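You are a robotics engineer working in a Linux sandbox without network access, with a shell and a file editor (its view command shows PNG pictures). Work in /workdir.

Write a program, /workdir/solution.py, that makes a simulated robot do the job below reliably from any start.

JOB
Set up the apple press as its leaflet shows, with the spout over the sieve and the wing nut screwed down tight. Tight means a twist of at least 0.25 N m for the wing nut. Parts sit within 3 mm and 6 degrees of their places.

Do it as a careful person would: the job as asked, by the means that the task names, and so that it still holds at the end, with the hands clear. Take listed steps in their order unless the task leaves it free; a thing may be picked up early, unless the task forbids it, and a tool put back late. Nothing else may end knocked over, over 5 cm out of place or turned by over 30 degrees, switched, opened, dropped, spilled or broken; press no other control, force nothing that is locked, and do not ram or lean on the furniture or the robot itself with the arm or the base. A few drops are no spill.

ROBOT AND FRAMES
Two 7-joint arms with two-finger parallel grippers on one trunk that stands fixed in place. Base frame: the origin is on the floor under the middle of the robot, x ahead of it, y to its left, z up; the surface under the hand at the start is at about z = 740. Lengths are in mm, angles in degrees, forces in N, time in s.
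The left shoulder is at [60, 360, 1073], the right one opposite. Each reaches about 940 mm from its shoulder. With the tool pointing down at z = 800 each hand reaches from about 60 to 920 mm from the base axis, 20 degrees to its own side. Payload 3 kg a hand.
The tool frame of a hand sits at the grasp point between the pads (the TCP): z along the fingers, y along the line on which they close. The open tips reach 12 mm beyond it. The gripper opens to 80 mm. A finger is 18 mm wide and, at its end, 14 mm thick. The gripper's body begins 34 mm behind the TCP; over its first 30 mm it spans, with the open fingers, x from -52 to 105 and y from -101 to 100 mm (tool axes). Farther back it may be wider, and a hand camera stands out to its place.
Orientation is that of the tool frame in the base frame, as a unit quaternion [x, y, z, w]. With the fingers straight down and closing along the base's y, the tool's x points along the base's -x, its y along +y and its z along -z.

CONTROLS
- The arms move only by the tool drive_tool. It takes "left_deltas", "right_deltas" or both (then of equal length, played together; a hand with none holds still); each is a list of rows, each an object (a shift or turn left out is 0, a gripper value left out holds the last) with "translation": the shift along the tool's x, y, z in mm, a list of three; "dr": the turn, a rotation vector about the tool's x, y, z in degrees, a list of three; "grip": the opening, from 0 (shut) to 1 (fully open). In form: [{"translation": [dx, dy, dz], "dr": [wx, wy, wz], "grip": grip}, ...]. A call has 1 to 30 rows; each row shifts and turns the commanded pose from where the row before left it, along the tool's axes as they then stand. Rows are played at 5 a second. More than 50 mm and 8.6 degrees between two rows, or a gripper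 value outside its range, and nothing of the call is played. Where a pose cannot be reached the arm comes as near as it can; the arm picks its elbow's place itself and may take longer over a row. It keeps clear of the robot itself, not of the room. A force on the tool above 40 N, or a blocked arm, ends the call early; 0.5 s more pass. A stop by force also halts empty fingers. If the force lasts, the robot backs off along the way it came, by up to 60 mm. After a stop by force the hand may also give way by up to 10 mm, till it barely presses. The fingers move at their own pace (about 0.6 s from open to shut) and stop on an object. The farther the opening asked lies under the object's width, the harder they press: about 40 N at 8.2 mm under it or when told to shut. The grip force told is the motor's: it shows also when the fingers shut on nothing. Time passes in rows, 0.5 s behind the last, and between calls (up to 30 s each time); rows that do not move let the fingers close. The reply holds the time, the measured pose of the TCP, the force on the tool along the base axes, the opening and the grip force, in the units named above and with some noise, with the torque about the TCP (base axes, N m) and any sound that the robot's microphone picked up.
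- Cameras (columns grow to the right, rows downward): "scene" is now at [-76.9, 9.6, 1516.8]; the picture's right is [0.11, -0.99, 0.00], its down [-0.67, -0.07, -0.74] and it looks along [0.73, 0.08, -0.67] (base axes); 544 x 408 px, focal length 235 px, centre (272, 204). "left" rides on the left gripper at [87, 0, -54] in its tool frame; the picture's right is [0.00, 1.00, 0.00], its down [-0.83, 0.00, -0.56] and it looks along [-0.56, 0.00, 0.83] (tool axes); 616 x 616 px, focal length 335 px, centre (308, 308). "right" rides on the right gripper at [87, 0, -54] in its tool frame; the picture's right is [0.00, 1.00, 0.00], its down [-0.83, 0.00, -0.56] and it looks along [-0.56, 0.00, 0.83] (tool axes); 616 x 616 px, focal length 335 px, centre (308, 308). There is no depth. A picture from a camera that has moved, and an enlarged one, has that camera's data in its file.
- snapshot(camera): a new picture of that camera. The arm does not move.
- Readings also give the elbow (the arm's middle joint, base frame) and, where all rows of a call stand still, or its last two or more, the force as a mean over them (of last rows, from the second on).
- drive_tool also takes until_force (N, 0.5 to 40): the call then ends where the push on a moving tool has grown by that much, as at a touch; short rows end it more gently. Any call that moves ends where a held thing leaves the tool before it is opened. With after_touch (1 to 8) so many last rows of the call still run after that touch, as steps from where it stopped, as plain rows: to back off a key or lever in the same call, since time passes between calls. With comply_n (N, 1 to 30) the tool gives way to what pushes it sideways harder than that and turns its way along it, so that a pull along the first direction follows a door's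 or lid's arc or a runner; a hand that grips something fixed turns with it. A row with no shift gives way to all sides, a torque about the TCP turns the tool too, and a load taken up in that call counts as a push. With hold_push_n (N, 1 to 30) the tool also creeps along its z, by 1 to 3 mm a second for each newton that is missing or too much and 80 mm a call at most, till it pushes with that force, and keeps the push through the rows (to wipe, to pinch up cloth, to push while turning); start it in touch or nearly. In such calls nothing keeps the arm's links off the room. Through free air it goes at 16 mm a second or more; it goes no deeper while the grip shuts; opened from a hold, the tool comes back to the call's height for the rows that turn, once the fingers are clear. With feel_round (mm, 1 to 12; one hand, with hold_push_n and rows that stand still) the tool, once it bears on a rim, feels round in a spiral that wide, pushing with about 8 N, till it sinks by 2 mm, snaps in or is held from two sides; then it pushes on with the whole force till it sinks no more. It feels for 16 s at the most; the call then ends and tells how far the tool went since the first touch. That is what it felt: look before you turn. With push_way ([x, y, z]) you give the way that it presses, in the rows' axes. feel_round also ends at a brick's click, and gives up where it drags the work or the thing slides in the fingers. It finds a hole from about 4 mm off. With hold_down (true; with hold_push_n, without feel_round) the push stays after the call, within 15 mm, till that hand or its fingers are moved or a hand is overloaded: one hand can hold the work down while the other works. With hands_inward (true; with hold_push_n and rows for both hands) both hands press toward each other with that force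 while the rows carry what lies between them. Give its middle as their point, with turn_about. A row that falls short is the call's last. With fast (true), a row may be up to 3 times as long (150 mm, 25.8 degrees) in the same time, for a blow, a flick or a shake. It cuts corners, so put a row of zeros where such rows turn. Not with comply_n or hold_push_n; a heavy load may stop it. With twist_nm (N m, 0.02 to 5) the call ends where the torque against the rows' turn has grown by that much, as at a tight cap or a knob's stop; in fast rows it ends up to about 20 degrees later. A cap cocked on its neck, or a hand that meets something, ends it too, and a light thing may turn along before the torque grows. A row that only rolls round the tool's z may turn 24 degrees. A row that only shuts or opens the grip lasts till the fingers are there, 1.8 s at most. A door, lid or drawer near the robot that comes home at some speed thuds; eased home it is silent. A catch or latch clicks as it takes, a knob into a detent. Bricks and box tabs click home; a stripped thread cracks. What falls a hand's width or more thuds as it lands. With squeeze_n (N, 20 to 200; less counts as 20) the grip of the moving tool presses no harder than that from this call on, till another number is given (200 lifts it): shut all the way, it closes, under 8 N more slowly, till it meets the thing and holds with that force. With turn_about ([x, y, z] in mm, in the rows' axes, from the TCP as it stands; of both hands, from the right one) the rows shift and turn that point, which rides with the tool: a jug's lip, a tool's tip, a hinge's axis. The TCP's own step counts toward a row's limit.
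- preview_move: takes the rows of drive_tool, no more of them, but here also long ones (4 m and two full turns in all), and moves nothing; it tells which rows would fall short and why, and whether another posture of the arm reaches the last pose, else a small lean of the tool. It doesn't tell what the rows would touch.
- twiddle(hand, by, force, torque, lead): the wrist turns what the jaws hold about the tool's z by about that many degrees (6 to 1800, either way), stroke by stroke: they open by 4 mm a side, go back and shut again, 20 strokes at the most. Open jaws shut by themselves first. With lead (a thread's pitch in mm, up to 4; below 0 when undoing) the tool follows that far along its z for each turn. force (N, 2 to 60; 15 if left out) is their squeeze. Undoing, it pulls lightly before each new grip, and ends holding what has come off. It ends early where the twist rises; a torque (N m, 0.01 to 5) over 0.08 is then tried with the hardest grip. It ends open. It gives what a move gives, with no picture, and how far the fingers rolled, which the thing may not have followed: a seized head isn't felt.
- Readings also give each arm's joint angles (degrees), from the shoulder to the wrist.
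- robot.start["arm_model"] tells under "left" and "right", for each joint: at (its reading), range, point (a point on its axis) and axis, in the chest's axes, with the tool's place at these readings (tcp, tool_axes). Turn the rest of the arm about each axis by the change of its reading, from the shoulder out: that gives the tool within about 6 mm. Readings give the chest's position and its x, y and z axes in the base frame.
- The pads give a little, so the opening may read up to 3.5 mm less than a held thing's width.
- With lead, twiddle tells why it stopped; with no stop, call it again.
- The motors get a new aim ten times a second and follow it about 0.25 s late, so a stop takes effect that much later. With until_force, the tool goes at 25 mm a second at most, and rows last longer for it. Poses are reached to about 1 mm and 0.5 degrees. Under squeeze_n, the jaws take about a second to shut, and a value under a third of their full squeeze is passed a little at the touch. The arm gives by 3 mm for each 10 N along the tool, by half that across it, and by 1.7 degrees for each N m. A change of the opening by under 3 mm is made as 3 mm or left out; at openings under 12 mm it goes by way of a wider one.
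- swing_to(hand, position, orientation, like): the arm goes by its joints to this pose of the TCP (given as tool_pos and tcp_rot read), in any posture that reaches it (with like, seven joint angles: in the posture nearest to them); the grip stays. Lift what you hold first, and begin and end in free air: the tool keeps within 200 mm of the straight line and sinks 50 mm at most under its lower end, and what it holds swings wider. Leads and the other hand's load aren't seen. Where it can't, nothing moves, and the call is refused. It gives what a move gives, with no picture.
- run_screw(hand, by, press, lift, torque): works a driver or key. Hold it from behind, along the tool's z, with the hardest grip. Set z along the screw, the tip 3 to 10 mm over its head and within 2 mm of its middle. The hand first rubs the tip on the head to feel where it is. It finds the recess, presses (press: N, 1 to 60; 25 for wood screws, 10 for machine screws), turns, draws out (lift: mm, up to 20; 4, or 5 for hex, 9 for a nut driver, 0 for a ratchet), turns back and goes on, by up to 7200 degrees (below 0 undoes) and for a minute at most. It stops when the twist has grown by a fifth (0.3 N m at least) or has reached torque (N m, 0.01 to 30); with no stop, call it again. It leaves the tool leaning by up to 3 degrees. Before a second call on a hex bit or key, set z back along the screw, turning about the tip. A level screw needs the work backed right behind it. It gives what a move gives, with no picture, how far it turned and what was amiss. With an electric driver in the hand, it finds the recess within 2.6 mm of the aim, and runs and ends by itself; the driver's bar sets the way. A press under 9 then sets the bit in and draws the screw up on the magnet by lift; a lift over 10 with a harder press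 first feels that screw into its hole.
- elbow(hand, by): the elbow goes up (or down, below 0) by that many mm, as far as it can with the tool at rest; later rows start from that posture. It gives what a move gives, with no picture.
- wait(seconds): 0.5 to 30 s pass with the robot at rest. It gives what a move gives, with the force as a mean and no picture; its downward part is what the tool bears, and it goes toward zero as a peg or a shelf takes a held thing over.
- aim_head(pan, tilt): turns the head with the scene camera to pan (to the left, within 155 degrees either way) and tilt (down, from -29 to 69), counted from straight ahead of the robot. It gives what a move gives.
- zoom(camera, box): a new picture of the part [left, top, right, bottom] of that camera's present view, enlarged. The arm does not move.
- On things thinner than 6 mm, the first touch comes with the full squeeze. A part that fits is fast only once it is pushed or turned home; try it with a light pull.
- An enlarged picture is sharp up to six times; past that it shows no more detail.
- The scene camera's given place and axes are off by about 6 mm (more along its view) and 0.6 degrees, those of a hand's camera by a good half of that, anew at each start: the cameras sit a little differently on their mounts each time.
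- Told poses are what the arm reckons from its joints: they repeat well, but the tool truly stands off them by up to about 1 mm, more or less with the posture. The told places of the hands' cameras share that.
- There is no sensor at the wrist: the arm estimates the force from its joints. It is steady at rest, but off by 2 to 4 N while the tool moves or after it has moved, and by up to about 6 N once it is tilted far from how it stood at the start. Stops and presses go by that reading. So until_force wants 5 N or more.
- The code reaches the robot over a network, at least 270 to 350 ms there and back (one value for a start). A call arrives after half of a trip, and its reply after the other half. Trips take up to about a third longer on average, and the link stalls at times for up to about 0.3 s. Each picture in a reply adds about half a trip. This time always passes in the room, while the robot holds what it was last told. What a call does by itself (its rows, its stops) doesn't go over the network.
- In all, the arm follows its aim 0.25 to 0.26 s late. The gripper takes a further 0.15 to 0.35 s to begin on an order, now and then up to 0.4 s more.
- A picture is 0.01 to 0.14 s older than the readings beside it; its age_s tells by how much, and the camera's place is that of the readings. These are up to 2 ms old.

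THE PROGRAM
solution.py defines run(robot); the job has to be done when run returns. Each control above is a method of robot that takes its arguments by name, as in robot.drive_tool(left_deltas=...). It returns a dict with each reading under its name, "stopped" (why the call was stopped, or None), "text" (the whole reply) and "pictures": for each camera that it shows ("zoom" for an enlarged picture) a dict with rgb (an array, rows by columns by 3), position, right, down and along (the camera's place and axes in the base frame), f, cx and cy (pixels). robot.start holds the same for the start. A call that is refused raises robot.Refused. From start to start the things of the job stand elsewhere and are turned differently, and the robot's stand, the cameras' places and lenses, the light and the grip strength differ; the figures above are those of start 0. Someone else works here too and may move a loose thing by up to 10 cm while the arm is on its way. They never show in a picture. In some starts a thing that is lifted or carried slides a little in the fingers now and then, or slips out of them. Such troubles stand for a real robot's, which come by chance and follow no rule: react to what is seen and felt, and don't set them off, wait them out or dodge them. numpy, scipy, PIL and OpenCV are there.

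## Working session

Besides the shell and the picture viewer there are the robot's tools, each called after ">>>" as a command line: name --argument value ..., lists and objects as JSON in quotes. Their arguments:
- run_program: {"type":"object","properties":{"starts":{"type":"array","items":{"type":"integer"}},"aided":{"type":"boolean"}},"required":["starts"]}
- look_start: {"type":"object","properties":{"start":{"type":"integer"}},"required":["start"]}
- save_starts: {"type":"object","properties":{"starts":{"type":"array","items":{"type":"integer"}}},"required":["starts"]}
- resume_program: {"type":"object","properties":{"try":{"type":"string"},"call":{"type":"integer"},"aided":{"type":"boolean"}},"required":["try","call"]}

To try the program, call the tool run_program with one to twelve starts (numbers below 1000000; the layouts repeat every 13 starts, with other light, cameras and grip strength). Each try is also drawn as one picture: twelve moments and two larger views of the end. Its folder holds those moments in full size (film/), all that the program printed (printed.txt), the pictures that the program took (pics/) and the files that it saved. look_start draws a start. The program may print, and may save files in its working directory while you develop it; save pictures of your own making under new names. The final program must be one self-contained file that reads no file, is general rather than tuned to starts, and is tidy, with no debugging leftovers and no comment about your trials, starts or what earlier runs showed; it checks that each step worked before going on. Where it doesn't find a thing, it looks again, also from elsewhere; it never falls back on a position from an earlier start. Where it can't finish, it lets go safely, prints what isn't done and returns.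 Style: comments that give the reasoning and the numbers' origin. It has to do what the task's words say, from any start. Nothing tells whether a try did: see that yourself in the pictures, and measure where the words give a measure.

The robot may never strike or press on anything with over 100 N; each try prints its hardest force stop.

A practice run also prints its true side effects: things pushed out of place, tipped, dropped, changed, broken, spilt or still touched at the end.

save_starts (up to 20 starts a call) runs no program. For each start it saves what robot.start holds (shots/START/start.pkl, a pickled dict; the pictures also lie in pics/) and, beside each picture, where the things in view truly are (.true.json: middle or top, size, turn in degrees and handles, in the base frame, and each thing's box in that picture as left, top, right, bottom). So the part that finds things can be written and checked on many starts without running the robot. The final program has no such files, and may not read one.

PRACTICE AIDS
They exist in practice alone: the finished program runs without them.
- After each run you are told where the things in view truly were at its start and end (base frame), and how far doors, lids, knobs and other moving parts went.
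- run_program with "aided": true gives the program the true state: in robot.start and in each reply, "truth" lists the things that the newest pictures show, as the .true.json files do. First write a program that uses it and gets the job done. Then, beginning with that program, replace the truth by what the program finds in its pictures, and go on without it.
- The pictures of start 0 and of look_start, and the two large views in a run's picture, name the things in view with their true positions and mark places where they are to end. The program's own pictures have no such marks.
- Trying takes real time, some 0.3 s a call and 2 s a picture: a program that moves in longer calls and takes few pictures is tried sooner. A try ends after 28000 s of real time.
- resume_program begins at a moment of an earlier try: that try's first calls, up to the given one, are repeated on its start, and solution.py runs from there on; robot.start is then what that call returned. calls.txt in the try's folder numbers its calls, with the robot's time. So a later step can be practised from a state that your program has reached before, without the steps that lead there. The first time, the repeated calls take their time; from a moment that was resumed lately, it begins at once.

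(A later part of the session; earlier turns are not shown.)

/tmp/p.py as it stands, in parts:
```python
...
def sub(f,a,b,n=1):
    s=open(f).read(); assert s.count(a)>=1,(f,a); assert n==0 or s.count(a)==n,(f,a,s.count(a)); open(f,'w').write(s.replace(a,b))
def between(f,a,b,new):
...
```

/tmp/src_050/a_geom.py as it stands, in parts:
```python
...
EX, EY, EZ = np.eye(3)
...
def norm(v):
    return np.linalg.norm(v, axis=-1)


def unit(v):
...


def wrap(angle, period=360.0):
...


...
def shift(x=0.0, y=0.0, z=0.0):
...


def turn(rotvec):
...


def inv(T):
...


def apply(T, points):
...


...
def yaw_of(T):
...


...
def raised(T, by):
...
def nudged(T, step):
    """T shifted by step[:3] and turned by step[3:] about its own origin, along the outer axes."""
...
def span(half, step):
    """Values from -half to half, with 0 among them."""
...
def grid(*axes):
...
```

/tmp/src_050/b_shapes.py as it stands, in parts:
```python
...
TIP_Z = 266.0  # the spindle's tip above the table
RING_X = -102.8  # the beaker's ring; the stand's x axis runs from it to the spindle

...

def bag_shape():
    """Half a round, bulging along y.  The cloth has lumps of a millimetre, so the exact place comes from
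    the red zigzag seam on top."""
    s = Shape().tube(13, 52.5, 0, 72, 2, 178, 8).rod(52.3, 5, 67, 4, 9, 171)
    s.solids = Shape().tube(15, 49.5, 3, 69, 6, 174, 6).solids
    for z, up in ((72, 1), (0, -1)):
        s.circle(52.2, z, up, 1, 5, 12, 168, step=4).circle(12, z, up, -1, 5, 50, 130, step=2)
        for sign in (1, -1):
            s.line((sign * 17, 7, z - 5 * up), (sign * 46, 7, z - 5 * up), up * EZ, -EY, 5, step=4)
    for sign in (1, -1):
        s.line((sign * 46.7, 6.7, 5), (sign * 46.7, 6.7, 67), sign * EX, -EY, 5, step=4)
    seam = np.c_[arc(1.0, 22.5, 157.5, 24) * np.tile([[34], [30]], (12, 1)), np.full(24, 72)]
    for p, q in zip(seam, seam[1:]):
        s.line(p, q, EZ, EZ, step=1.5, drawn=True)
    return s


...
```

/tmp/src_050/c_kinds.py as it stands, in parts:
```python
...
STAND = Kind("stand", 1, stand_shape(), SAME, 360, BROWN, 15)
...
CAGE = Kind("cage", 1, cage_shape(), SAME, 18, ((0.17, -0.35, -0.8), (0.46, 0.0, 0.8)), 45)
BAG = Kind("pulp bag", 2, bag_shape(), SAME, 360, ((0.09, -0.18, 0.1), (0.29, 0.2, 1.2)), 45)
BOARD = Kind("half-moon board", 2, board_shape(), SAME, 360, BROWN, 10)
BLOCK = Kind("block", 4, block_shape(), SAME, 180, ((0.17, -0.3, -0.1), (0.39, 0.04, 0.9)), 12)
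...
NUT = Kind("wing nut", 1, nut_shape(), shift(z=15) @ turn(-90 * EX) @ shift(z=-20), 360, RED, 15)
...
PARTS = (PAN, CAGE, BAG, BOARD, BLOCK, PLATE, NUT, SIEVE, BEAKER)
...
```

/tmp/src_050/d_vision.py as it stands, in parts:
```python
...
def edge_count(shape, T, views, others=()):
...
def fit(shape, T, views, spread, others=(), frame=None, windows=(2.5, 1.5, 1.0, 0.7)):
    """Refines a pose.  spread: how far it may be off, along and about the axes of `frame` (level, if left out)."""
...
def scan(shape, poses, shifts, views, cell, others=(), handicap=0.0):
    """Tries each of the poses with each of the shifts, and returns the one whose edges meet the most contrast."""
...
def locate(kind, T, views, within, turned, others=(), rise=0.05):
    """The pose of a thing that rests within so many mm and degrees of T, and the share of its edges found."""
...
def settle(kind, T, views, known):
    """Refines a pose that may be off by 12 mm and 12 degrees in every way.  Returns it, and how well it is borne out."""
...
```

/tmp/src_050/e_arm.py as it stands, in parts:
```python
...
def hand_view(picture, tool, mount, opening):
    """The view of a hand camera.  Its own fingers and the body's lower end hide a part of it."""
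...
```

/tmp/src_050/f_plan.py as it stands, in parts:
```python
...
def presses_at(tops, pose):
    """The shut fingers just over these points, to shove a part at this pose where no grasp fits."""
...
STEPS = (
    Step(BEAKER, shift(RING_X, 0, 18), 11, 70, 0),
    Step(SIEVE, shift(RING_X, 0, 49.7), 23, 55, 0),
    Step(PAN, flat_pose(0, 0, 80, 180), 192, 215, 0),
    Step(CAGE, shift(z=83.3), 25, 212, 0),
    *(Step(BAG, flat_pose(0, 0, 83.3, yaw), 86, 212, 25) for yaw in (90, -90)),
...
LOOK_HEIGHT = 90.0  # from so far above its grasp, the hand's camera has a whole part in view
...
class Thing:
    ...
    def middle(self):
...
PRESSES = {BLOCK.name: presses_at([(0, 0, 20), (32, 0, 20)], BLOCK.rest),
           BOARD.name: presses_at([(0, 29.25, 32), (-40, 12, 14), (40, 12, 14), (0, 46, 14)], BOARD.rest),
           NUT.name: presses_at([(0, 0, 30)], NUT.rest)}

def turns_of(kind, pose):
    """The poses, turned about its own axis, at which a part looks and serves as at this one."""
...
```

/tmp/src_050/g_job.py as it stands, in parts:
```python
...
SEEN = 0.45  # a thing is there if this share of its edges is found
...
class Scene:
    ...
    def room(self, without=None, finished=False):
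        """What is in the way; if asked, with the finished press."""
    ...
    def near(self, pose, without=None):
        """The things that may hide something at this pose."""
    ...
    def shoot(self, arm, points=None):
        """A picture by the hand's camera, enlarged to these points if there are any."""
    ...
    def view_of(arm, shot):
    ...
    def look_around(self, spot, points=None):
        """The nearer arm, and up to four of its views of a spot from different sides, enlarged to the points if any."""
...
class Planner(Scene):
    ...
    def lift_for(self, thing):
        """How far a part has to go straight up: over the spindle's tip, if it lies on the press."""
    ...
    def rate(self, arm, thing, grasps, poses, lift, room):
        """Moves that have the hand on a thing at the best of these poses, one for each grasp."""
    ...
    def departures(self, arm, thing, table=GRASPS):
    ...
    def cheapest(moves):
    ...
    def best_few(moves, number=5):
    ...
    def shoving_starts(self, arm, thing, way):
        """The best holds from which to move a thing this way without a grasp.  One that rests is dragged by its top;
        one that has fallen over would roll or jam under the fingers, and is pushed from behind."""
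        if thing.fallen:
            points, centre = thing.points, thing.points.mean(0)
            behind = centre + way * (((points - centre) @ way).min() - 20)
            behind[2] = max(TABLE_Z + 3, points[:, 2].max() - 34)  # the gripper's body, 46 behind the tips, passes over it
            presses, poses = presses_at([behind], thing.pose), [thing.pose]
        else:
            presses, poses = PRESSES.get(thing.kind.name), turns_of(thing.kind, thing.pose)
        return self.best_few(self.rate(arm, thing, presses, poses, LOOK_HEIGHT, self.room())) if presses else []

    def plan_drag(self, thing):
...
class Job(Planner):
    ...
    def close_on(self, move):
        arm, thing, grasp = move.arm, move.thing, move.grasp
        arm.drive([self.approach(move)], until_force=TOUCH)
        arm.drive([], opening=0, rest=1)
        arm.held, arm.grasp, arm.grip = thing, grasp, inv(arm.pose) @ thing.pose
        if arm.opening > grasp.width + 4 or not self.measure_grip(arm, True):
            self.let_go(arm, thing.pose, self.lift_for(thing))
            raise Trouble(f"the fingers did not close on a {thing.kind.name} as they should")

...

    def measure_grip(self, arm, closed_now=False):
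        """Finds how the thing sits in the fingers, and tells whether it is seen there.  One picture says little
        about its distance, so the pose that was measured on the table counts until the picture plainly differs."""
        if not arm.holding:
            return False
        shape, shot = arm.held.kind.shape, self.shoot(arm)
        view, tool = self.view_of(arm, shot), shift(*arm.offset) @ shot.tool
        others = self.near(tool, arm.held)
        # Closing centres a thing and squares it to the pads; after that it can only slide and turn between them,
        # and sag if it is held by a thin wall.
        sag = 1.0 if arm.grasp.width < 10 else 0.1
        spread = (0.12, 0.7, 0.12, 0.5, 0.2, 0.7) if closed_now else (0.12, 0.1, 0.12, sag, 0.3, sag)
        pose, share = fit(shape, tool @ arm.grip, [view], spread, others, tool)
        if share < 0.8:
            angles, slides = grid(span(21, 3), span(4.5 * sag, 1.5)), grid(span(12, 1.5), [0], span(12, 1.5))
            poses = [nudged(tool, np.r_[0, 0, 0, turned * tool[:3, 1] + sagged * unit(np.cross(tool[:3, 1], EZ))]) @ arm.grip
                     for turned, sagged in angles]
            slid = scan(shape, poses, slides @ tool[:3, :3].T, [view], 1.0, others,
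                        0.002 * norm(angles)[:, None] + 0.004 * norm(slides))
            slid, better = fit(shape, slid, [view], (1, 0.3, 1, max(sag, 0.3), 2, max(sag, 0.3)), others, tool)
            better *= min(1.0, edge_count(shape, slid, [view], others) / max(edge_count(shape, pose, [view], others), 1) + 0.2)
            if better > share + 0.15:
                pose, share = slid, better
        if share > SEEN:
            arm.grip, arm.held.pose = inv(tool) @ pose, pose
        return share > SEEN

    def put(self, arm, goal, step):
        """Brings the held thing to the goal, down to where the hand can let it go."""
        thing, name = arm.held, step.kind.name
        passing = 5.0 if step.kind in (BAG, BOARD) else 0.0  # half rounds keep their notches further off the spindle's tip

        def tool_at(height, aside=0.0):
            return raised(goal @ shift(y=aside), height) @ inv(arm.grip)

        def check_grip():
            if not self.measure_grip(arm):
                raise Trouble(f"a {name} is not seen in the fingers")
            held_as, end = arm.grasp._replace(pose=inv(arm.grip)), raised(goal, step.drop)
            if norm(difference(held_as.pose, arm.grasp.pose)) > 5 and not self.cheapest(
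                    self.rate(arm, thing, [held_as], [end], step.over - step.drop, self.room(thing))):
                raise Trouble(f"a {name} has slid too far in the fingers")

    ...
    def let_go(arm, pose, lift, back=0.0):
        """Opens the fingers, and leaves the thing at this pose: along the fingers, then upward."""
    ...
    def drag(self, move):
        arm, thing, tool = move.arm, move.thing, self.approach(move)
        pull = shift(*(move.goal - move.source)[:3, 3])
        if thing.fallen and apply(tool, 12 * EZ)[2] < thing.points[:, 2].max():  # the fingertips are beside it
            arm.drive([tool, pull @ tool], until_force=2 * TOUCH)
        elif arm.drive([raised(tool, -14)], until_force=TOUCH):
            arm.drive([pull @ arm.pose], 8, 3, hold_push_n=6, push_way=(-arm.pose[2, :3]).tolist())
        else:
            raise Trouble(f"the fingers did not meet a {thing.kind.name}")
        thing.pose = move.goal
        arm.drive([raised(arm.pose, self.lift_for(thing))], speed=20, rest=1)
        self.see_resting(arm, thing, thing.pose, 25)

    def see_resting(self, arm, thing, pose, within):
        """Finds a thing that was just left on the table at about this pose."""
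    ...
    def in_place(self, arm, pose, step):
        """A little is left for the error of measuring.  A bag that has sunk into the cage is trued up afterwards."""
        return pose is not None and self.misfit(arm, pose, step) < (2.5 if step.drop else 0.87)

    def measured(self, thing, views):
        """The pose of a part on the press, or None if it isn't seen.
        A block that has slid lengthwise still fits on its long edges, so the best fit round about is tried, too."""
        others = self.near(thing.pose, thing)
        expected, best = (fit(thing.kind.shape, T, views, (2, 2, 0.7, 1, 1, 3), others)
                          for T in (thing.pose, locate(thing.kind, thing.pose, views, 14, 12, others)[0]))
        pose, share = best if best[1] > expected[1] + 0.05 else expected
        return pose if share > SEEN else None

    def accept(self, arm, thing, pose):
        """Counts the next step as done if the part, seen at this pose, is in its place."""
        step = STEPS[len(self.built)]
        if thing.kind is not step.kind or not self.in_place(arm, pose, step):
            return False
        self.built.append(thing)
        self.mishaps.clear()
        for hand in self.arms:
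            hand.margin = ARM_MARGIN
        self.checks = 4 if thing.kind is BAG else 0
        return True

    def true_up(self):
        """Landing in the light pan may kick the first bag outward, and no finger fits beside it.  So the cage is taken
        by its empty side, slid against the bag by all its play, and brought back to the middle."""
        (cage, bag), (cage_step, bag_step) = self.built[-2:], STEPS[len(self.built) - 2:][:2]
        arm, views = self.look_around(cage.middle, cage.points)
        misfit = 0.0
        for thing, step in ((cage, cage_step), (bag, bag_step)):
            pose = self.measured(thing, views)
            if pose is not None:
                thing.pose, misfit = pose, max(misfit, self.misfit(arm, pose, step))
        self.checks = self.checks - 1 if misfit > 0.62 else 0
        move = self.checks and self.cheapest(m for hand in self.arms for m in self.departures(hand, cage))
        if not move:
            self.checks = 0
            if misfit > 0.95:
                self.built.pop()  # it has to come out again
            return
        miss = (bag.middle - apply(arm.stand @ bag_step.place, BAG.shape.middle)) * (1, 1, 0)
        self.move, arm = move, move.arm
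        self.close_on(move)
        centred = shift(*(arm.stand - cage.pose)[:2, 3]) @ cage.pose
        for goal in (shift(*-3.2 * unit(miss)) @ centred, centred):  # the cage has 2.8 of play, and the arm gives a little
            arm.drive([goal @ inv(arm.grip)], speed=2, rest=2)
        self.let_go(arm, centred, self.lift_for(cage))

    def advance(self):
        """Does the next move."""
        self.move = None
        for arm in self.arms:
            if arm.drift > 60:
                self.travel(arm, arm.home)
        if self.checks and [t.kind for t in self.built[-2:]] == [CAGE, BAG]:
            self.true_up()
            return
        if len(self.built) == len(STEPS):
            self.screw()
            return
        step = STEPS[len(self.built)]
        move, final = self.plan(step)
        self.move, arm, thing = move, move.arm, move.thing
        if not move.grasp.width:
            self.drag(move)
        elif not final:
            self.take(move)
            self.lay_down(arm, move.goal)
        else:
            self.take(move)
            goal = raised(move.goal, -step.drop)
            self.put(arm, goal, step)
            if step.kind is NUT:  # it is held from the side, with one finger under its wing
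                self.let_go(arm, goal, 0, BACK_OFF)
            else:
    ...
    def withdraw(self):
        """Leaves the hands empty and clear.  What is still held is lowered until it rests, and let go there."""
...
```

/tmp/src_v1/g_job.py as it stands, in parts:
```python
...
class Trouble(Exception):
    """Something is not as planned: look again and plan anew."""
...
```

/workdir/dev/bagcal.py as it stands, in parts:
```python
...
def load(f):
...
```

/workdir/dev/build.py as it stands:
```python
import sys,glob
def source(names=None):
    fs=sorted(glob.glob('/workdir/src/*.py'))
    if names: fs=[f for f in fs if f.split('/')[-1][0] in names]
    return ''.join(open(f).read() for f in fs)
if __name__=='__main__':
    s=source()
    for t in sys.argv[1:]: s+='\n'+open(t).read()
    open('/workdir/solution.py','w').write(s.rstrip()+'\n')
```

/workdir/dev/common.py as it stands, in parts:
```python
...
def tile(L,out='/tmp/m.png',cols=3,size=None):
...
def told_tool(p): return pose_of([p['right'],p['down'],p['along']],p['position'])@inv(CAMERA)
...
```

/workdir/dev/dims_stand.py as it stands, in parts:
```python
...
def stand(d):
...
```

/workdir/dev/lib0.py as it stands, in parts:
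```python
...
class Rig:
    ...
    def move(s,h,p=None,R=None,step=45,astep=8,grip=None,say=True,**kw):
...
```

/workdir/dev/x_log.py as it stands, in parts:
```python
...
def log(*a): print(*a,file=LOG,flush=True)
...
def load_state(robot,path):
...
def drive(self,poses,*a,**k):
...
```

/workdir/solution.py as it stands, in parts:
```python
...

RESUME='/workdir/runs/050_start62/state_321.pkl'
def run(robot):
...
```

```bash
cd /workdir; python3 dev/lg.py 051 0 9999 1 | cut -c1-220; grep hold_push runs/051*/log.txt | cut -c1-250
```

```text
# 051_start62
 verdict pulp bag True [-1. 1.6 0.5] -5.3 0.4
 verdict pulp bag True [ 0.1 -0.2 0.5] 3.2 0.9
[([595.0,54.0,831.0],-87.0,0),([607.0,53.0,863.0],41.0,0),([634.0,52.0,859.0],-94.0,0),([578.0,52.0,859.0],89.0,0)]
options 65
miss [ 1.53 1.14 -0. ] 0.9877633149758345 [ 0.67 -0.18 -0.72]
334 == drag pulp bag left gNone cost=1.0 from [605. 51.21 824.15] yaw 89 to [607.34 52.94 824.15] yaw 89 cpu=6
 337 fit bag share=0.85 d=[ 0.07 0.38 0. 0. -0. 1.17] at=[605.04 50.89 824.15] yaw=88.5 tilt=0.4
 339 t=907 l n=1 u p=[574.1,49.4,909.8] F=[1.7,-1.3,0.1] o=0.0 STOP1 the force on the tool 
 342 fit bag share=0.35 d=[ 1.76 1.02 -0. -0. 0. 2.97] at=[596.84 70.6 824.15] yaw=72.3 tilt=0.4
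342 == search pulp bag
351 !! fallen pulp bag 0 (array([596.62,60.77,925.22]),28) 0.62 8s
351 !! find_at pulp bag (array([596.62,60.77,925.22]),28)
364 !! confirm pulp bag (array([599.16,56.25,912.96]),146,array([-0.08,0.56,-0.83])) truth ([579.0,53.0,859.0],0)
377 !! verdict pulp bag False [ 1.8 -19.6 54. ] 139.6 145.2
 verdict pulp bag True [ 0.1 -0.7 -0.2] 2.9 1.5
[([595.0,54.0,831.0],-87.0,0),([607.0,53.0,863.0],41.0,0),([634.0,52.0,859.0],-94.0,0),([579.0,53.0,859.0],89.0,0)]
options 0
Traceback (most recent call last):
 File "solution.py",line 2370,in run
 log('miss',miss,move.cost,move.grasp.pose[:3,2])
 ^^^^^^^^^
AttributeError: 'NoneType' object has no attribute 'cost'

377 == end cpu 20
 340 t=908 drive l n=1 {'hold_push_n': 6, 'push_way': [-0.6931952088572518, -0.008302673460854393, 0.7207020660652729]} p=[576.0, 50.3, 910.0] F=[-2.2, -2.2, 4.2] M=[0.04, 0.06, 0.14] o=0.0 g=30.0 q7=-36.8 q=[17.0, 35.7, 30.1]  
```

```bash
cd /workdir/dev; cat > pv.py <<'EOF'
from common import *
import re
ALLK={k.name:k for k in (STAND,)+PARTS}
def run_views(run,first,last,st=None):
    """views of the pictures taken at calls first..last"""
    run=glob.glob(f'/workdir/runs/{run}*')[0]; L=open(run+'/log.txt').read().split('\n')
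    st=st or pickle.load(open(sorted(glob.glob(run+'/state_*.pkl'))[0],'rb'))
    pics=sorted((p for p in glob.glob(run+'/pics/*.png') if '/000_' not in p),key=lambda p:int(p.split('/')[-1].split('_')[0]))
    out=[];k=0;op={'l':80,'r':80}
    for l in L:
        m=re.match(r' *(\d+) (snapshot|zoom) (\w+)',l)
        if m:
            if first<=int(m[1])<=last:
                j=json.load(open(pics[k][:-4]+'.json')); j['rgb']=np.array(Image.open(pics[k]).convert('RGB'))
                mount,off=st['arms'][m[3]=='right'][:2]
                v=hand_view(j,shift(*off)@told_tool(j),mount,op[m[3][0]]); v.raw=j['rgb']; v.n=int(m[1]); v.side=m[3]; out.append(v)
            k+=1
        m=re.match(r' *\d+ t=\d+ drive (\w).* o=([-\d.]+)',l)
        if m: op[m[1]]=float(m[2])
    return out
def truth_at(run,n): return pickle.load(open(glob.glob(f'/workdir/runs/{run}*')[0]+f'/fits/{n:04d}_truth.pkl','rb'))
def state(run,n): return pickle.load(open(glob.glob(f'/workdir/runs/{run}*')[0]+f'/state_{n}.pkl','rb'))
EOF
cat > t_zig.py <<'EOF'
from pv import *
def hyp(T,views,others):
    out=[]
    for a in (-23.4,-11.7,0,11.7,23.4):
        X=scan(BAG.shape,[T@turn(b*EZ) for b in a+span(6,1.5)],grid(span(4.5,.75),span(4.5,.75),[0]),views,0.5,others)
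        X,s=fit(BAG.shape,X,views,(2,2,.7,1,1,3),others); out.append(f"{wrap(yaw_of(X)-yaw_of(T)):.1f}:{s:.2f}")
    return ' '.join(out)
st=state('050_start62',321); views=run_views('051_start62',322,334,st); print(len(views))
th=[(ALLK[n].shape,T) for n,T in st['things']]
for k in st['built'][-2:]:
    T=st['things'][k][1]; o=[t for t in th if t[1] is not T and norm(t[1][:2,3]-T[:2,3])<250]
    t=time.process_time(); print('multi',hyp(T,views,o),time.process_time()-t)
    for v in views: print('  one',hyp(T,[v],o))
tile([v.raw[::-1,::-1] for v in views],cols=4,size=450)
for run in sorted(glob.glob('/workdir/runs/050*')):
    L=open(run+'/log.txt').read(); r=run[14:]
    for n in re.findall(r'verdict pulp bag.*\nSTATE (\d+)',L):
        st=state(r,int(n)); k=st['built'][-1]
        if st['things'][k][0]!='pulp bag': continue
        v=run_views(r,int(n),int(n),st)
        if not v: continue
        th=[(ALLK[m].shape,T) for m,T in st['things']]; T=st['things'][k][1]; o=[t for t in th if t[1] is not T and norm(t[1][:2,3]-T[:2,3])<250]
        print(r,n,hyp(T,v,o),flush=True)
EOF
OMP_NUM_THREADS=1 python3 t_zig.py
```

```text
4
multi -18.9:0.89 -7.1:0.95 -7.1:0.95 4.8:0.90 16.5:0.81 1.180344567
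  one -18.8:0.83 -7.1:0.90 -7.1:0.89 4.6:0.86 16.4:0.74
  one -18.8:0.87 -7.0:0.95 -7.0:0.94 16.7:0.87 16.7:0.87
  one -19.0:0.89 -7.2:0.94 -7.2:0.94 4.6:0.91 16.4:0.80
  one -18.7:0.89 -6.9:0.96 -6.9:0.96 4.9:0.90 16.6:0.85
multi -20.4:0.89 -8.7:0.95 3.2:0.90 14.8:0.82 26.5:0.73 1.177484347
  one -20.2:0.84 -8.6:0.92 -8.5:0.92 3.3:0.83 14.9:0.75
  one -20.4:0.90 -8.6:0.96 3.2:0.91 15.0:0.81 26.9:0.75
  one -20.6:0.90 -8.8:0.94 2.9:0.87 14.6:0.78 26.5:0.72
  one -20.1:0.88 -8.4:0.93 3.5:0.92 15.2:0.87 27.1:0.81
050_start60 203 -23.6:0.66 -11.8:0.67 -0.2:0.82 11.6:0.67 23.3:0.66
050_start60 234 -21.9:0.74 -10.1:0.80 1.6:0.87 1.7:0.86 25.2:0.72
050_start61 192 -23.6:0.81 -5.3:0.54 -0.1:0.92 11.7:0.90 23.5:0.84
050_start61 223 -23.5:0.81 -11.5:0.90 0.1:0.92 11.9:0.84 23.6:0.76
050_start62 265 -23.3:0.74 -11.4:0.76 0.2:0.89 12.2:0.78 24.1:0.72
050_start62 321 -20.4:0.79 -8.7:0.88 -8.6:0.88 3.2:0.81 14.9:0.71
050_start63 132 -23.5:0.74 -11.7:0.76 0.0:0.88 11.8:0.78 23.6:0.76
050_start63 175 -23.4:0.66 -5.5:0.51 0.1:0.85 6.1:0.45 23.6:0.69
050_start64 138 -23.1:0.88 -11.4:0.92 0.4:0.97 12.1:0.90 23.9:0.86
050_start64 170 -26.5:0.91 -2.8:0.97 -2.8:0.97 9.1:0.91 20.8:0.86
050_start65 154 -24.6:0.76 -12.8:0.79 -1.0:0.92 10.8:0.79 22.6:0.78
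050_start65 184 -23.1:0.79 -11.3:0.86 0.5:0.94 12.3:0.90 24.0:0.85
050_start66 131 -24.3:0.72 -6.9:0.55 -0.8:0.90 11.0:0.79 22.9:0.79
050_start66 161 -23.3:0.78 -11.4:0.88 0.4:0.95 3.9:0.60 24.0:0.80
050_start67 134 -23.9:0.86 -6.1:0.63 -0.2:0.92 11.7:0.84 23.4:0.82
050_start67 164 -23.5:0.83 -11.8:0.88 -0.0:0.94 11.7:0.89 23.7:0.88
050_start68 183 -23.6:0.76 -0.3:0.91 -0.3:0.91 11.5:0.80 23.3:0.79
050_start68 272 -23.3:0.77 -11.4:0.85 0.1:0.94 12.0:0.87 23.7:0.82
050_start69 126 -23.7:0.79 -11.7:0.80 -0.0:0.93 11.8:0.80 23.8:0.79
050_start69 156 -23.1:0.81 -11.3:0.85 0.6:0.95 12.4:0.87 24.3:0.78
```

View /tmp/m.png

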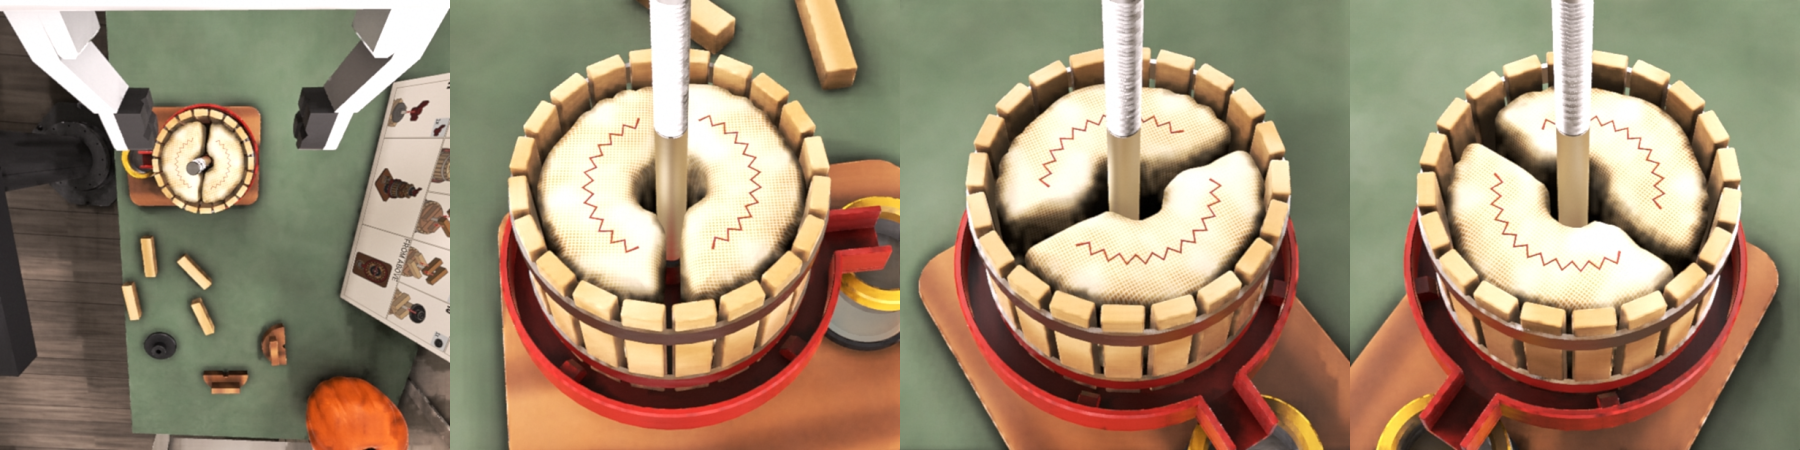

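```bash
cd /workdir/src; cat > /tmp/e3.py <<'EOF'
import sys; sys.path.insert(0,'/workdir/dev')
from p import *
G='g_job.py'
between(G,'''    def measure_grip(''','''    def put(self''','''    def measure_grip(self, arm, closed_now=False):
        """Finds how the thing sits in the fingers, and returns the share of its edges found.  One picture says little
        about its distance, so the pose that was measured on the table counts until the picture plainly differs."""
        if not arm.holding:
            return 0.0
        shape, shot = arm.held.kind.shape, self.shoot(arm)
        views, tool = [self.view_of(arm, shot)], shift(*arm.offset) @ shot.tool
        others, last = self.near(tool, arm.held), tool @ arm.grip
        # Closing centres a thing and squares it to the pads; after that it can only slide and turn between them,
        # and sag if it is held by a thin wall.
        sag = 1.0 if arm.grasp.width < 10 else 0.1
        spread = (0.12, 0.7, 0.12, 0.5, 0.2, 0.7) if closed_now else (0.12, 0.1, 0.12, sag, 0.3, sag)
        pose, share = fit(shape, last, views, spread, others, tool)
        if share < 0.8:
            angles, slides = grid(span(21, 3), span(4.5 * sag, 1.5)), grid(span(12, 1.5), [0], span(12, 1.5))
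            sags_about = unit(np.cross(tool[:3, 1], EZ))
            poses = [nudged(tool, np.r_[0, 0, 0, turned * tool[:3, 1] + sagged * sags_about]) @ arm.grip
                     for turned, sagged in angles]
            slid = scan(shape, poses, slides @ tool[:3, :3].T, views, 1.0, others,
                        0.002 * norm(angles)[:, None] + 0.004 * norm(slides))
            slid, better = fit(shape, slid, views, (1, 0.3, 1, max(sag, 0.3), 2, max(sag, 0.3)), others, tool)
            better *= min(1.0, edge_count(shape, slid, views, others) / max(edge_count(shape, pose, views, others), 1) + 0.2)
            if better > share + 0.15:
                pose, share = slid, better
        if arm.held.kind is BAG and share < 0.87:  # its round side lets it twist every way
            twisted, better = max((settle(BAG, T, views, others) for T in (last, pose)), key=lambda entry: entry[1])
            if better > max(share + 0.09, 0.8):
                pose, share = twisted, better
        if share > SEEN:
            arm.grip, arm.held.pose = inv(tool) @ pose, pose
        return share

''')
sub(G,'''        if arm.opening > grasp.width + 4 or not self.measure_grip(arm, True):''','''        if arm.opening > grasp.width + 4 or self.measure_grip(arm, True) < SEEN:''')
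sub(G,'''            if not self.measure_grip(arm):
                raise Trouble(f"a {name} is not seen in the fingers")''','''            if self.measure_grip(arm) < (0.7 if step.drop else SEEN):  # what sinks out of reach can't be taken again
                raise Trouble(f"a {name} is not plainly seen in the fingers")''')
sub(G,'''        arm.drive([raised(arm.pose, self.lift_for(thing))], speed=20, rest=1)
        self.see_resting(arm, thing, thing.pose, 25)
''','''        arm.drive([raised(arm.pose, self.lift_for(thing))], speed=20, rest=1)
''')
sub(G,'''            self.drag(move)
        elif not final:''','''            self.drag(move)
            self.see_resting(arm, thing, move.goal, 25)
        elif not final:''')
sub(G,'(2.5 if step.drop else 0.87)','(4 if step.drop else 0.87)')
between(G,'''    def measured(self''','''    def accept(self''','''    def measured(self, thing, views):
        """The pose of a part on the press, or None if it isn't seen.  A block that has slid lengthwise still fits
        on its long edges, and a bag that has turned by a stitch on its seam, so these are tried, too."""
        others = self.near(thing.pose, thing)

        def fitted(T):
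            return fit(thing.kind.shape, T, views, (2, 2, 0.7, 1, 1, 3), others)

        expected, best = fitted(thing.pose), fitted(locate(thing.kind, thing.pose, views, 14, 12, others)[0])
        pose, share = best if best[1] > expected[1] + 0.05 else expected
        if thing.kind is BAG:
            pose, share = max((fitted(pose @ turn(k * STITCH * EZ)) for k in (0, -1, 1)), key=lambda entry: entry[1])
        return pose if share > SEEN else None

''')
between(G,'''    def true_up(self''','''    def advance(self''','''    def true_up(self):
        """A bag may be kicked aside as it lands, and in the cage no finger fits beside it.
        Measures the bags, and moves the worse one if it is more than 0.62 of what is allowed off its place."""
        (cage, cage_step), *bags = [(t, step) for t, step in zip(self.built, STEPS) if t.kind in (CAGE, BAG)]
        arm, views = self.look_around(cage.middle, cage.points)
        for thing in [cage] + [bag for bag, _ in bags]:
            pose = self.measured(thing, views)
            thing.pose = thing.pose if pose is None else pose
        bag, step = max(bags, key=lambda entry: self.misfit(arm, entry[0].pose, entry[1]))
        misfit = max(self.misfit(arm, bag.pose, step), self.misfit(arm, cage.pose, cage_step) * (len(bags) == 1))
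        miss = (bag.middle - apply(arm.stand @ step.place, BAG.shape.middle)) * (1, 1, 0)
        turned = len(bags) == 2 or abs(miss @ bag.pose[:3, 0]) > max(abs(miss @ bag.pose[:3, 1]), 1.8)
        self.checks = self.checks - 1 if misfit > 0.62 else 0
        self.move = move = self.checks and self.cheapest(
            m for hand in self.arms for m in (self.departures(hand, bag, PRESSES) if turned else self.departures(hand, cage)))
        if move and turned:
            self.drag(move._replace(goal=shift(*-miss - 2 * unit(miss)) @ move.source))  # the bag leans and the arm gives
        elif move:
            self.slide_cage(move, -unit(miss))
        else:
            self.checks = 0
            if misfit > 0.95 and len(bags) == 1:
                self.built.pop()  # it has to come out again
            elif misfit > 0.95:
                print("A pulp bag is off its place, and no finger can move it.")

    def slide_cage(self, move, way):
        """Takes the cage by its empty side, slides it against the bag by all its play, and brings it back to the middle."""
        arm, cage = move.arm, move.thing
        self.close_on(move)
        centred = shift(*(arm.stand - cage.pose)[:2, 3]) @ cage.pose
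        for goal in (shift(*3.2 * way) @ centred, centred):  # the cage has 2.8 of play, and the arm gives a little
            arm.drive([goal @ inv(arm.grip)], speed=2, rest=2)
        self.let_go(arm, centred, self.lift_for(cage))

''')
sub(G,'''        if self.checks and [t.kind for t in self.built[-2:]] == [CAGE, BAG]:''','''        if self.checks and self.built and self.built[-1].kind is BAG:''')
sub(G,'''        else:
            presses, poses = PRESSES.get(thing.kind.name), turns_of(thing.kind, thing.pose)
        return self.best_few(self.rate(arm, thing, presses, poses, LOOK_HEIGHT, self.room())) if presses else []''',
'''        elif thing.kind in (BLOCK, BOARD, NUT):  # the others would tip
            presses, poses = PRESSES[thing.kind.name], turns_of(thing.kind, thing.pose)
        else:
            return []
        return self.best_few(self.rate(arm, thing, presses, poses, LOOK_HEIGHT, self.room()))''')
sub('f_plan.py','''           NUT.name: presses_at([(0, 0, 30)], NUT.rest)}''','''           NUT.name: presses_at([(0, 0, 30)], NUT.rest),
           BAG.name: presses_at([(0, 34, 72)], BAG.rest)}''')
sub('b_shapes.py' if 'def bag_shape' in open('b_shapes.py').read() else 'c_kinds.py','''RING_X = -102.8''','''STITCH = 135 / 11.5  # degrees from one zigzag of a bag's seam to the next
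RING_X = -102.8''')
EOF
python3 /tmp/e3.py; cd /workdir; grep -n "STITCH" src/*.py; cat > dev/x_t.py <<'EOF'
RESUME=None
def run(robot):
    try:
        job=load_state(robot,RESUME); job.move=None; job.checks=4
        while job.checks: 
            job.advance()
            log([(t['centre'],t['yaw'],t.get('tilt')) for t in TRUTH[0] if 'bag' in t['name'] or 'cage' in t['name'] or 'pan' in t['name']])
        job.withdraw()
    except Exception:
        log(traceback.format_exc()); print(traceback.format_exc()[-300:])
    log('== end cpu',round(time.process_time()))
EOF
cat >> dev/x_log.py <<'EOF'
_mf=Job.misfit
def _tu(s):
    pass
_tu0=Job.true_up
def true_up(self):
    def mf(arm,pose,step):
        r=_mf(arm,pose,step); miss=inv(arm.stand@step.place)@pose; m=step.kind.shape.middle; seen[step.kind.name+str(id(step)%97)]=f"{(apply(miss,m)-m).round(1)} {wrap(yaw_of(miss),step.kind.period):.1f} {r:.2f}"; return r
    seen={}; self.misfit=mf
    try: _tu0(self)
    finally: del self.misfit; log('!! trued',seen,'checks',self.checks)
Job.true_up=true_up
EOF
bash dev/mk.sh x_t 050_start62 321
```

```text
src/b_shapes.py:7:STITCH = 135 / 11.5  # degrees from one zigzag of a bag's seam to the next
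src/g_job.py:682:            pose, share = max((fitted(pose @ turn(k * STITCH * EZ)) for k in (0, -1, 1)), key=lambda entry: entry[1])
```

>>> resume_program --try "050_start62" --call 321 --aided true

```text
start 62: the program ran to its end; ended at 1072 s after 78 calls; force stops 0; side effects: none; picture: runs/052_start62/film.png
truly, at the start (base frame, mm): press stand middle [577.0, 53.0, 873.0], turned -86.0 degrees; juice beaker middle [505.0, 498.0, 765.0], turned 88.0 degrees; juice sieve middle [542.0, 291.0, 753.0], turned -93.0 degrees; drip pan middle [785.0, 258.0, 751.0], turned -94.0 degrees; slatted cage middle [791.0, -158.0, 780.0], turned 42.0 degrees; apple pulp bag middle [619.0, 197.0, 776.0], turned -177.0 degrees; half-moon board middle [671.0, -472.0, 756.0], turned -176.0 degrees; apple pulp bag middle [754.0, 433.0, 776.0], turned 110.0 degrees; half-moon board middle [775.0, -357.0, 756.0], turned 101.0 degrees; pressing block middle [493.0, -146.0, 750.0], turned -85.0 degrees; pressing block middle [454.0, -254.0, 750.0], turned -81.0 degrees; pressing block middle [587.0, -174.0, 750.0], turned 134.0 degrees; pressing block middle [609.0, -285.0, 750.0], turned 115.0 degrees; pressure plate middle [511.0, -379.0, 750.0], turned 161.0 degrees; wing nut middle [583.0, 457.0, 755.0], turned 90.0 degrees; press leaflet middle [1007.0, -11.0, 873.0], turned -91.0 degrees
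truly, at the end (base frame, mm): press stand middle [577.0, 53.0, 873.0], turned -86.0 degrees; juice beaker middle [504.0, 48.0, 783.0], turned -43.0 degrees; juice sieve middle [503.0, 49.0, 803.0], turned -68.0 degrees; drip pan middle [595.0, 54.0, 831.0], turned -87.0 degrees; slatted cage middle [607.0, 55.0, 863.0], turned 42.0 degrees; apple pulp bag middle [635.0, 56.0, 859.0], turned -93.0 degrees; half-moon board middle [671.0, -472.0, 756.0], turned -176.0 degrees; apple pulp bag middle [578.0, 53.0, 859.0], turned 90.0 degrees; half-moon board middle [775.0, -357.0, 756.0], turned 101.0 degrees; pressing block middle [493.0, -146.0, 750.0], turned -85.0 degrees; pressing block middle [454.0, -254.0, 750.0], turned -81.0 degrees; pressing block middle [587.0, -174.0, 750.0], turned 134.0 degrees; pressing block middle [609.0, -285.0, 750.0], turned 115.0 degrees; pressure plate middle [511.0, -379.0, 750.0], turned 161.0 degrees; wing nut middle [583.0, 457.0, 755.0], turned 90.0 degrees
A pulp bag is off its place, and no finger can move it.
```

```bash
cd /workdir; python3 dev/lg.py 052 0 9999 1 | cut -c1-220; grep hold_push runs/052*/log.txt | cut -c1-250
```

```text
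# 052_start62
0 == true_up
334 == drag pulp bag left g157 cost=0.2 from [606.02 53.01 823.99] yaw -94 to [605.87 60.65 823.99] yaw -94 cpu=5
 337 fit bag share=0.90 d=[-0.05 -0.1 0. 0. 0. -1.23] at=[606.68 52.96 823.99] yaw=-94.2 tilt=0.8
 339 t=910 l n=1 u p=[636.1,47.0,913.6] F=[2.9,-1.5,0.2] o=0.0 STOP1 the force on the tool 
341 !! trued {'pulp bag15': '[-1.1 1.7 0.3] -5.3 0.88','pulp bag96': '[ 5.6 -0.3 0.2] -8.6 1.88','cage5': '[ 0.2 -2.2 0.2] 0.9 0.74'} checks 3
[([595.0,54.0,831.0],-87.0,0),([607.0,53.0,863.0],41.0,0),([634.0,52.0,859.0],-94.0,0),([578.0,52.0,859.0],89.0,0)]
341 == true_up
354 == drag pulp bag left g157 cost=0.2 from [605.77 54.53 824.02] yaw -94 to [605.98 60.66 824.02] yaw -94 cpu=9
 356 fit bag share=0.87 d=[-0.04 0.06 0. 0. 0. -1.42] at=[606.44 54.63 824.02] yaw=-94.3 tilt=0.7
 358 t=962 l n=1 u p=[635.3,47.9,913.7] F=[2.1,-1.1,0.4] o=0.0 STOP1 the force on the tool 
360 !! trued {'pulp bag15': '[-1. 1.7 0.3] -5.0 0.83','pulp bag96': '[ 4.1 -0.4 0.3] -8.5 1.41','cage5': '[ 0.3 -1.9 0.1] 1.2 0.64'} checks 2
[([595.0,54.0,831.0],-87.0,0),([607.0,53.0,863.0],41.0,0),([634.0,53.0,859.0],-94.0,0),([578.0,52.0,859.0],89.0,0)]
360 == true_up
374 == drag pulp bag left g157 cost=0.2 from [606.25 55.55 824.35] yaw -94 to [605.79 60.46 824.35] yaw -94 cpu=13
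 377 fit bag share=0.89 d=[ 0.56 -0. 0. 0. 0. -0.15] at=[606.8 55.55 824.35] yaw=-94.1 tilt=0.6
 379 t=1019 l n=1 u p=[636.1,48.8,913.8] F=[1.8,-1.3,1.6] o=0.0 STOP1 the force on the tool 
381 !! trued {'pulp bag15': '[-0.7 1.6 0.8] -4.7 0.78','pulp bag96': '[2.9 0.1 0.6] -8.1 1.35','cage5': '[ 0.4 -1.5 0.5] 1.5 0.53'} checks 1
[([595.0,54.0,831.0],-87.0,0),([607.0,54.0,863.0],42.0,0),([635.0,54.0,859.0],-94.0,0),([578.0,53.0,859.0],90.0,0)]
383 == true_up
396 !! trued {'pulp bag15': '[-0.4 1.6 0.5] -4.6 0.76','pulp bag96': '[1.6 0.1 0.4] -7.3 1.21','cage5': '[ 0.2 -0.5 0.3] 1.9 0.22'} checks 0
[([595.0,54.0,831.0],-87.0,0),([607.0,55.0,863.0],42.0,0),([635.0,56.0,859.0],-93.0,0),([578.0,53.0,859.0],90.0,0)]
399 == end cpu 15
 340 t=911 drive l n=1 {'hold_push_n': 6, 'push_way': [-0.27239086747404534, 0.46852412392686227, 0.8404096385782968]} p=[635.9, 53.2, 913.6] F=[4.3, -5.3, 2.0] M=[-0.03, 0.06, -0.31] o=0.0 g=29.0 q7=-2.3 q=[-1.3, 40.6, 27.7]  
 359 t=964 drive l n=1 {'hold_push_n': 6, 'push_way': [-0.27219817311161726, 0.46115188520928063, 0.8445395747521987]} p=[636.0, 52.7, 913.7] F=[2.1, -5.5, 4.7] M=[0.19, 0.0, -0.26] o=0.0 g=29.1 q7=2.5 q=[-8.9, 44.1, 38.0]  
 380 t=1020 drive l n=1 {'hold_push_n': 6, 'push_way': [-0.2691957541742949, 0.46211871104574964, 0.8449733385355702]} p=[635.7, 52.4, 914.0] F=[1.5, -5.7, 3.0] M=[0.12, -0.07, -0.22] o=0.0 g=29.5 q7=-23.4 q=[-128.6, -45.9, 138.0]  
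```

```bash
cd /workdir && ls && wc -l src/*.py && ls runs | tail -20 && ls runs/050_start62/ | head -50
```

```text
dev
pics
runs
shots
solution.py
src
start0
   224 src/a_geom.py
   112 src/b_shapes.py
    54 src/c_kinds.py
   429 src/d_vision.py
   204 src/e_arm.py
   292 src/f_plan.py
   928 src/g_job.py
  2243 total
046_start42
046_start49
046_start51
046_start58
046_start59
047_start49
048_start49
049_start49
050_start60
050_start61
050_start62
050_start63
050_start64
050_start65
050_start66
050_start67
050_start68
050_start69
051_start62
052_start62
calls.txt
conf_181.pkl
conf_91.pkl
film
film.png
find_168.pkl
find_78.pkl
fits
log.txt
pics
printed.txt
solution.py
state_122.pkl
state_138.pkl
state_151.pkl
state_159.pkl
state_213.pkl
state_230.pkl
state_247.pkl
state_265.pkl
state_288.pkl
state_302.pkl
state_321.pkl
state_339.pkl
state_356.pkl
state_373.pkl
state_391.pkl
state_410.pkl
state_427.pkl
state_444.pkl
state_45.pkl
state_467.pkl
state_62.pkl
state_69.pkl
```

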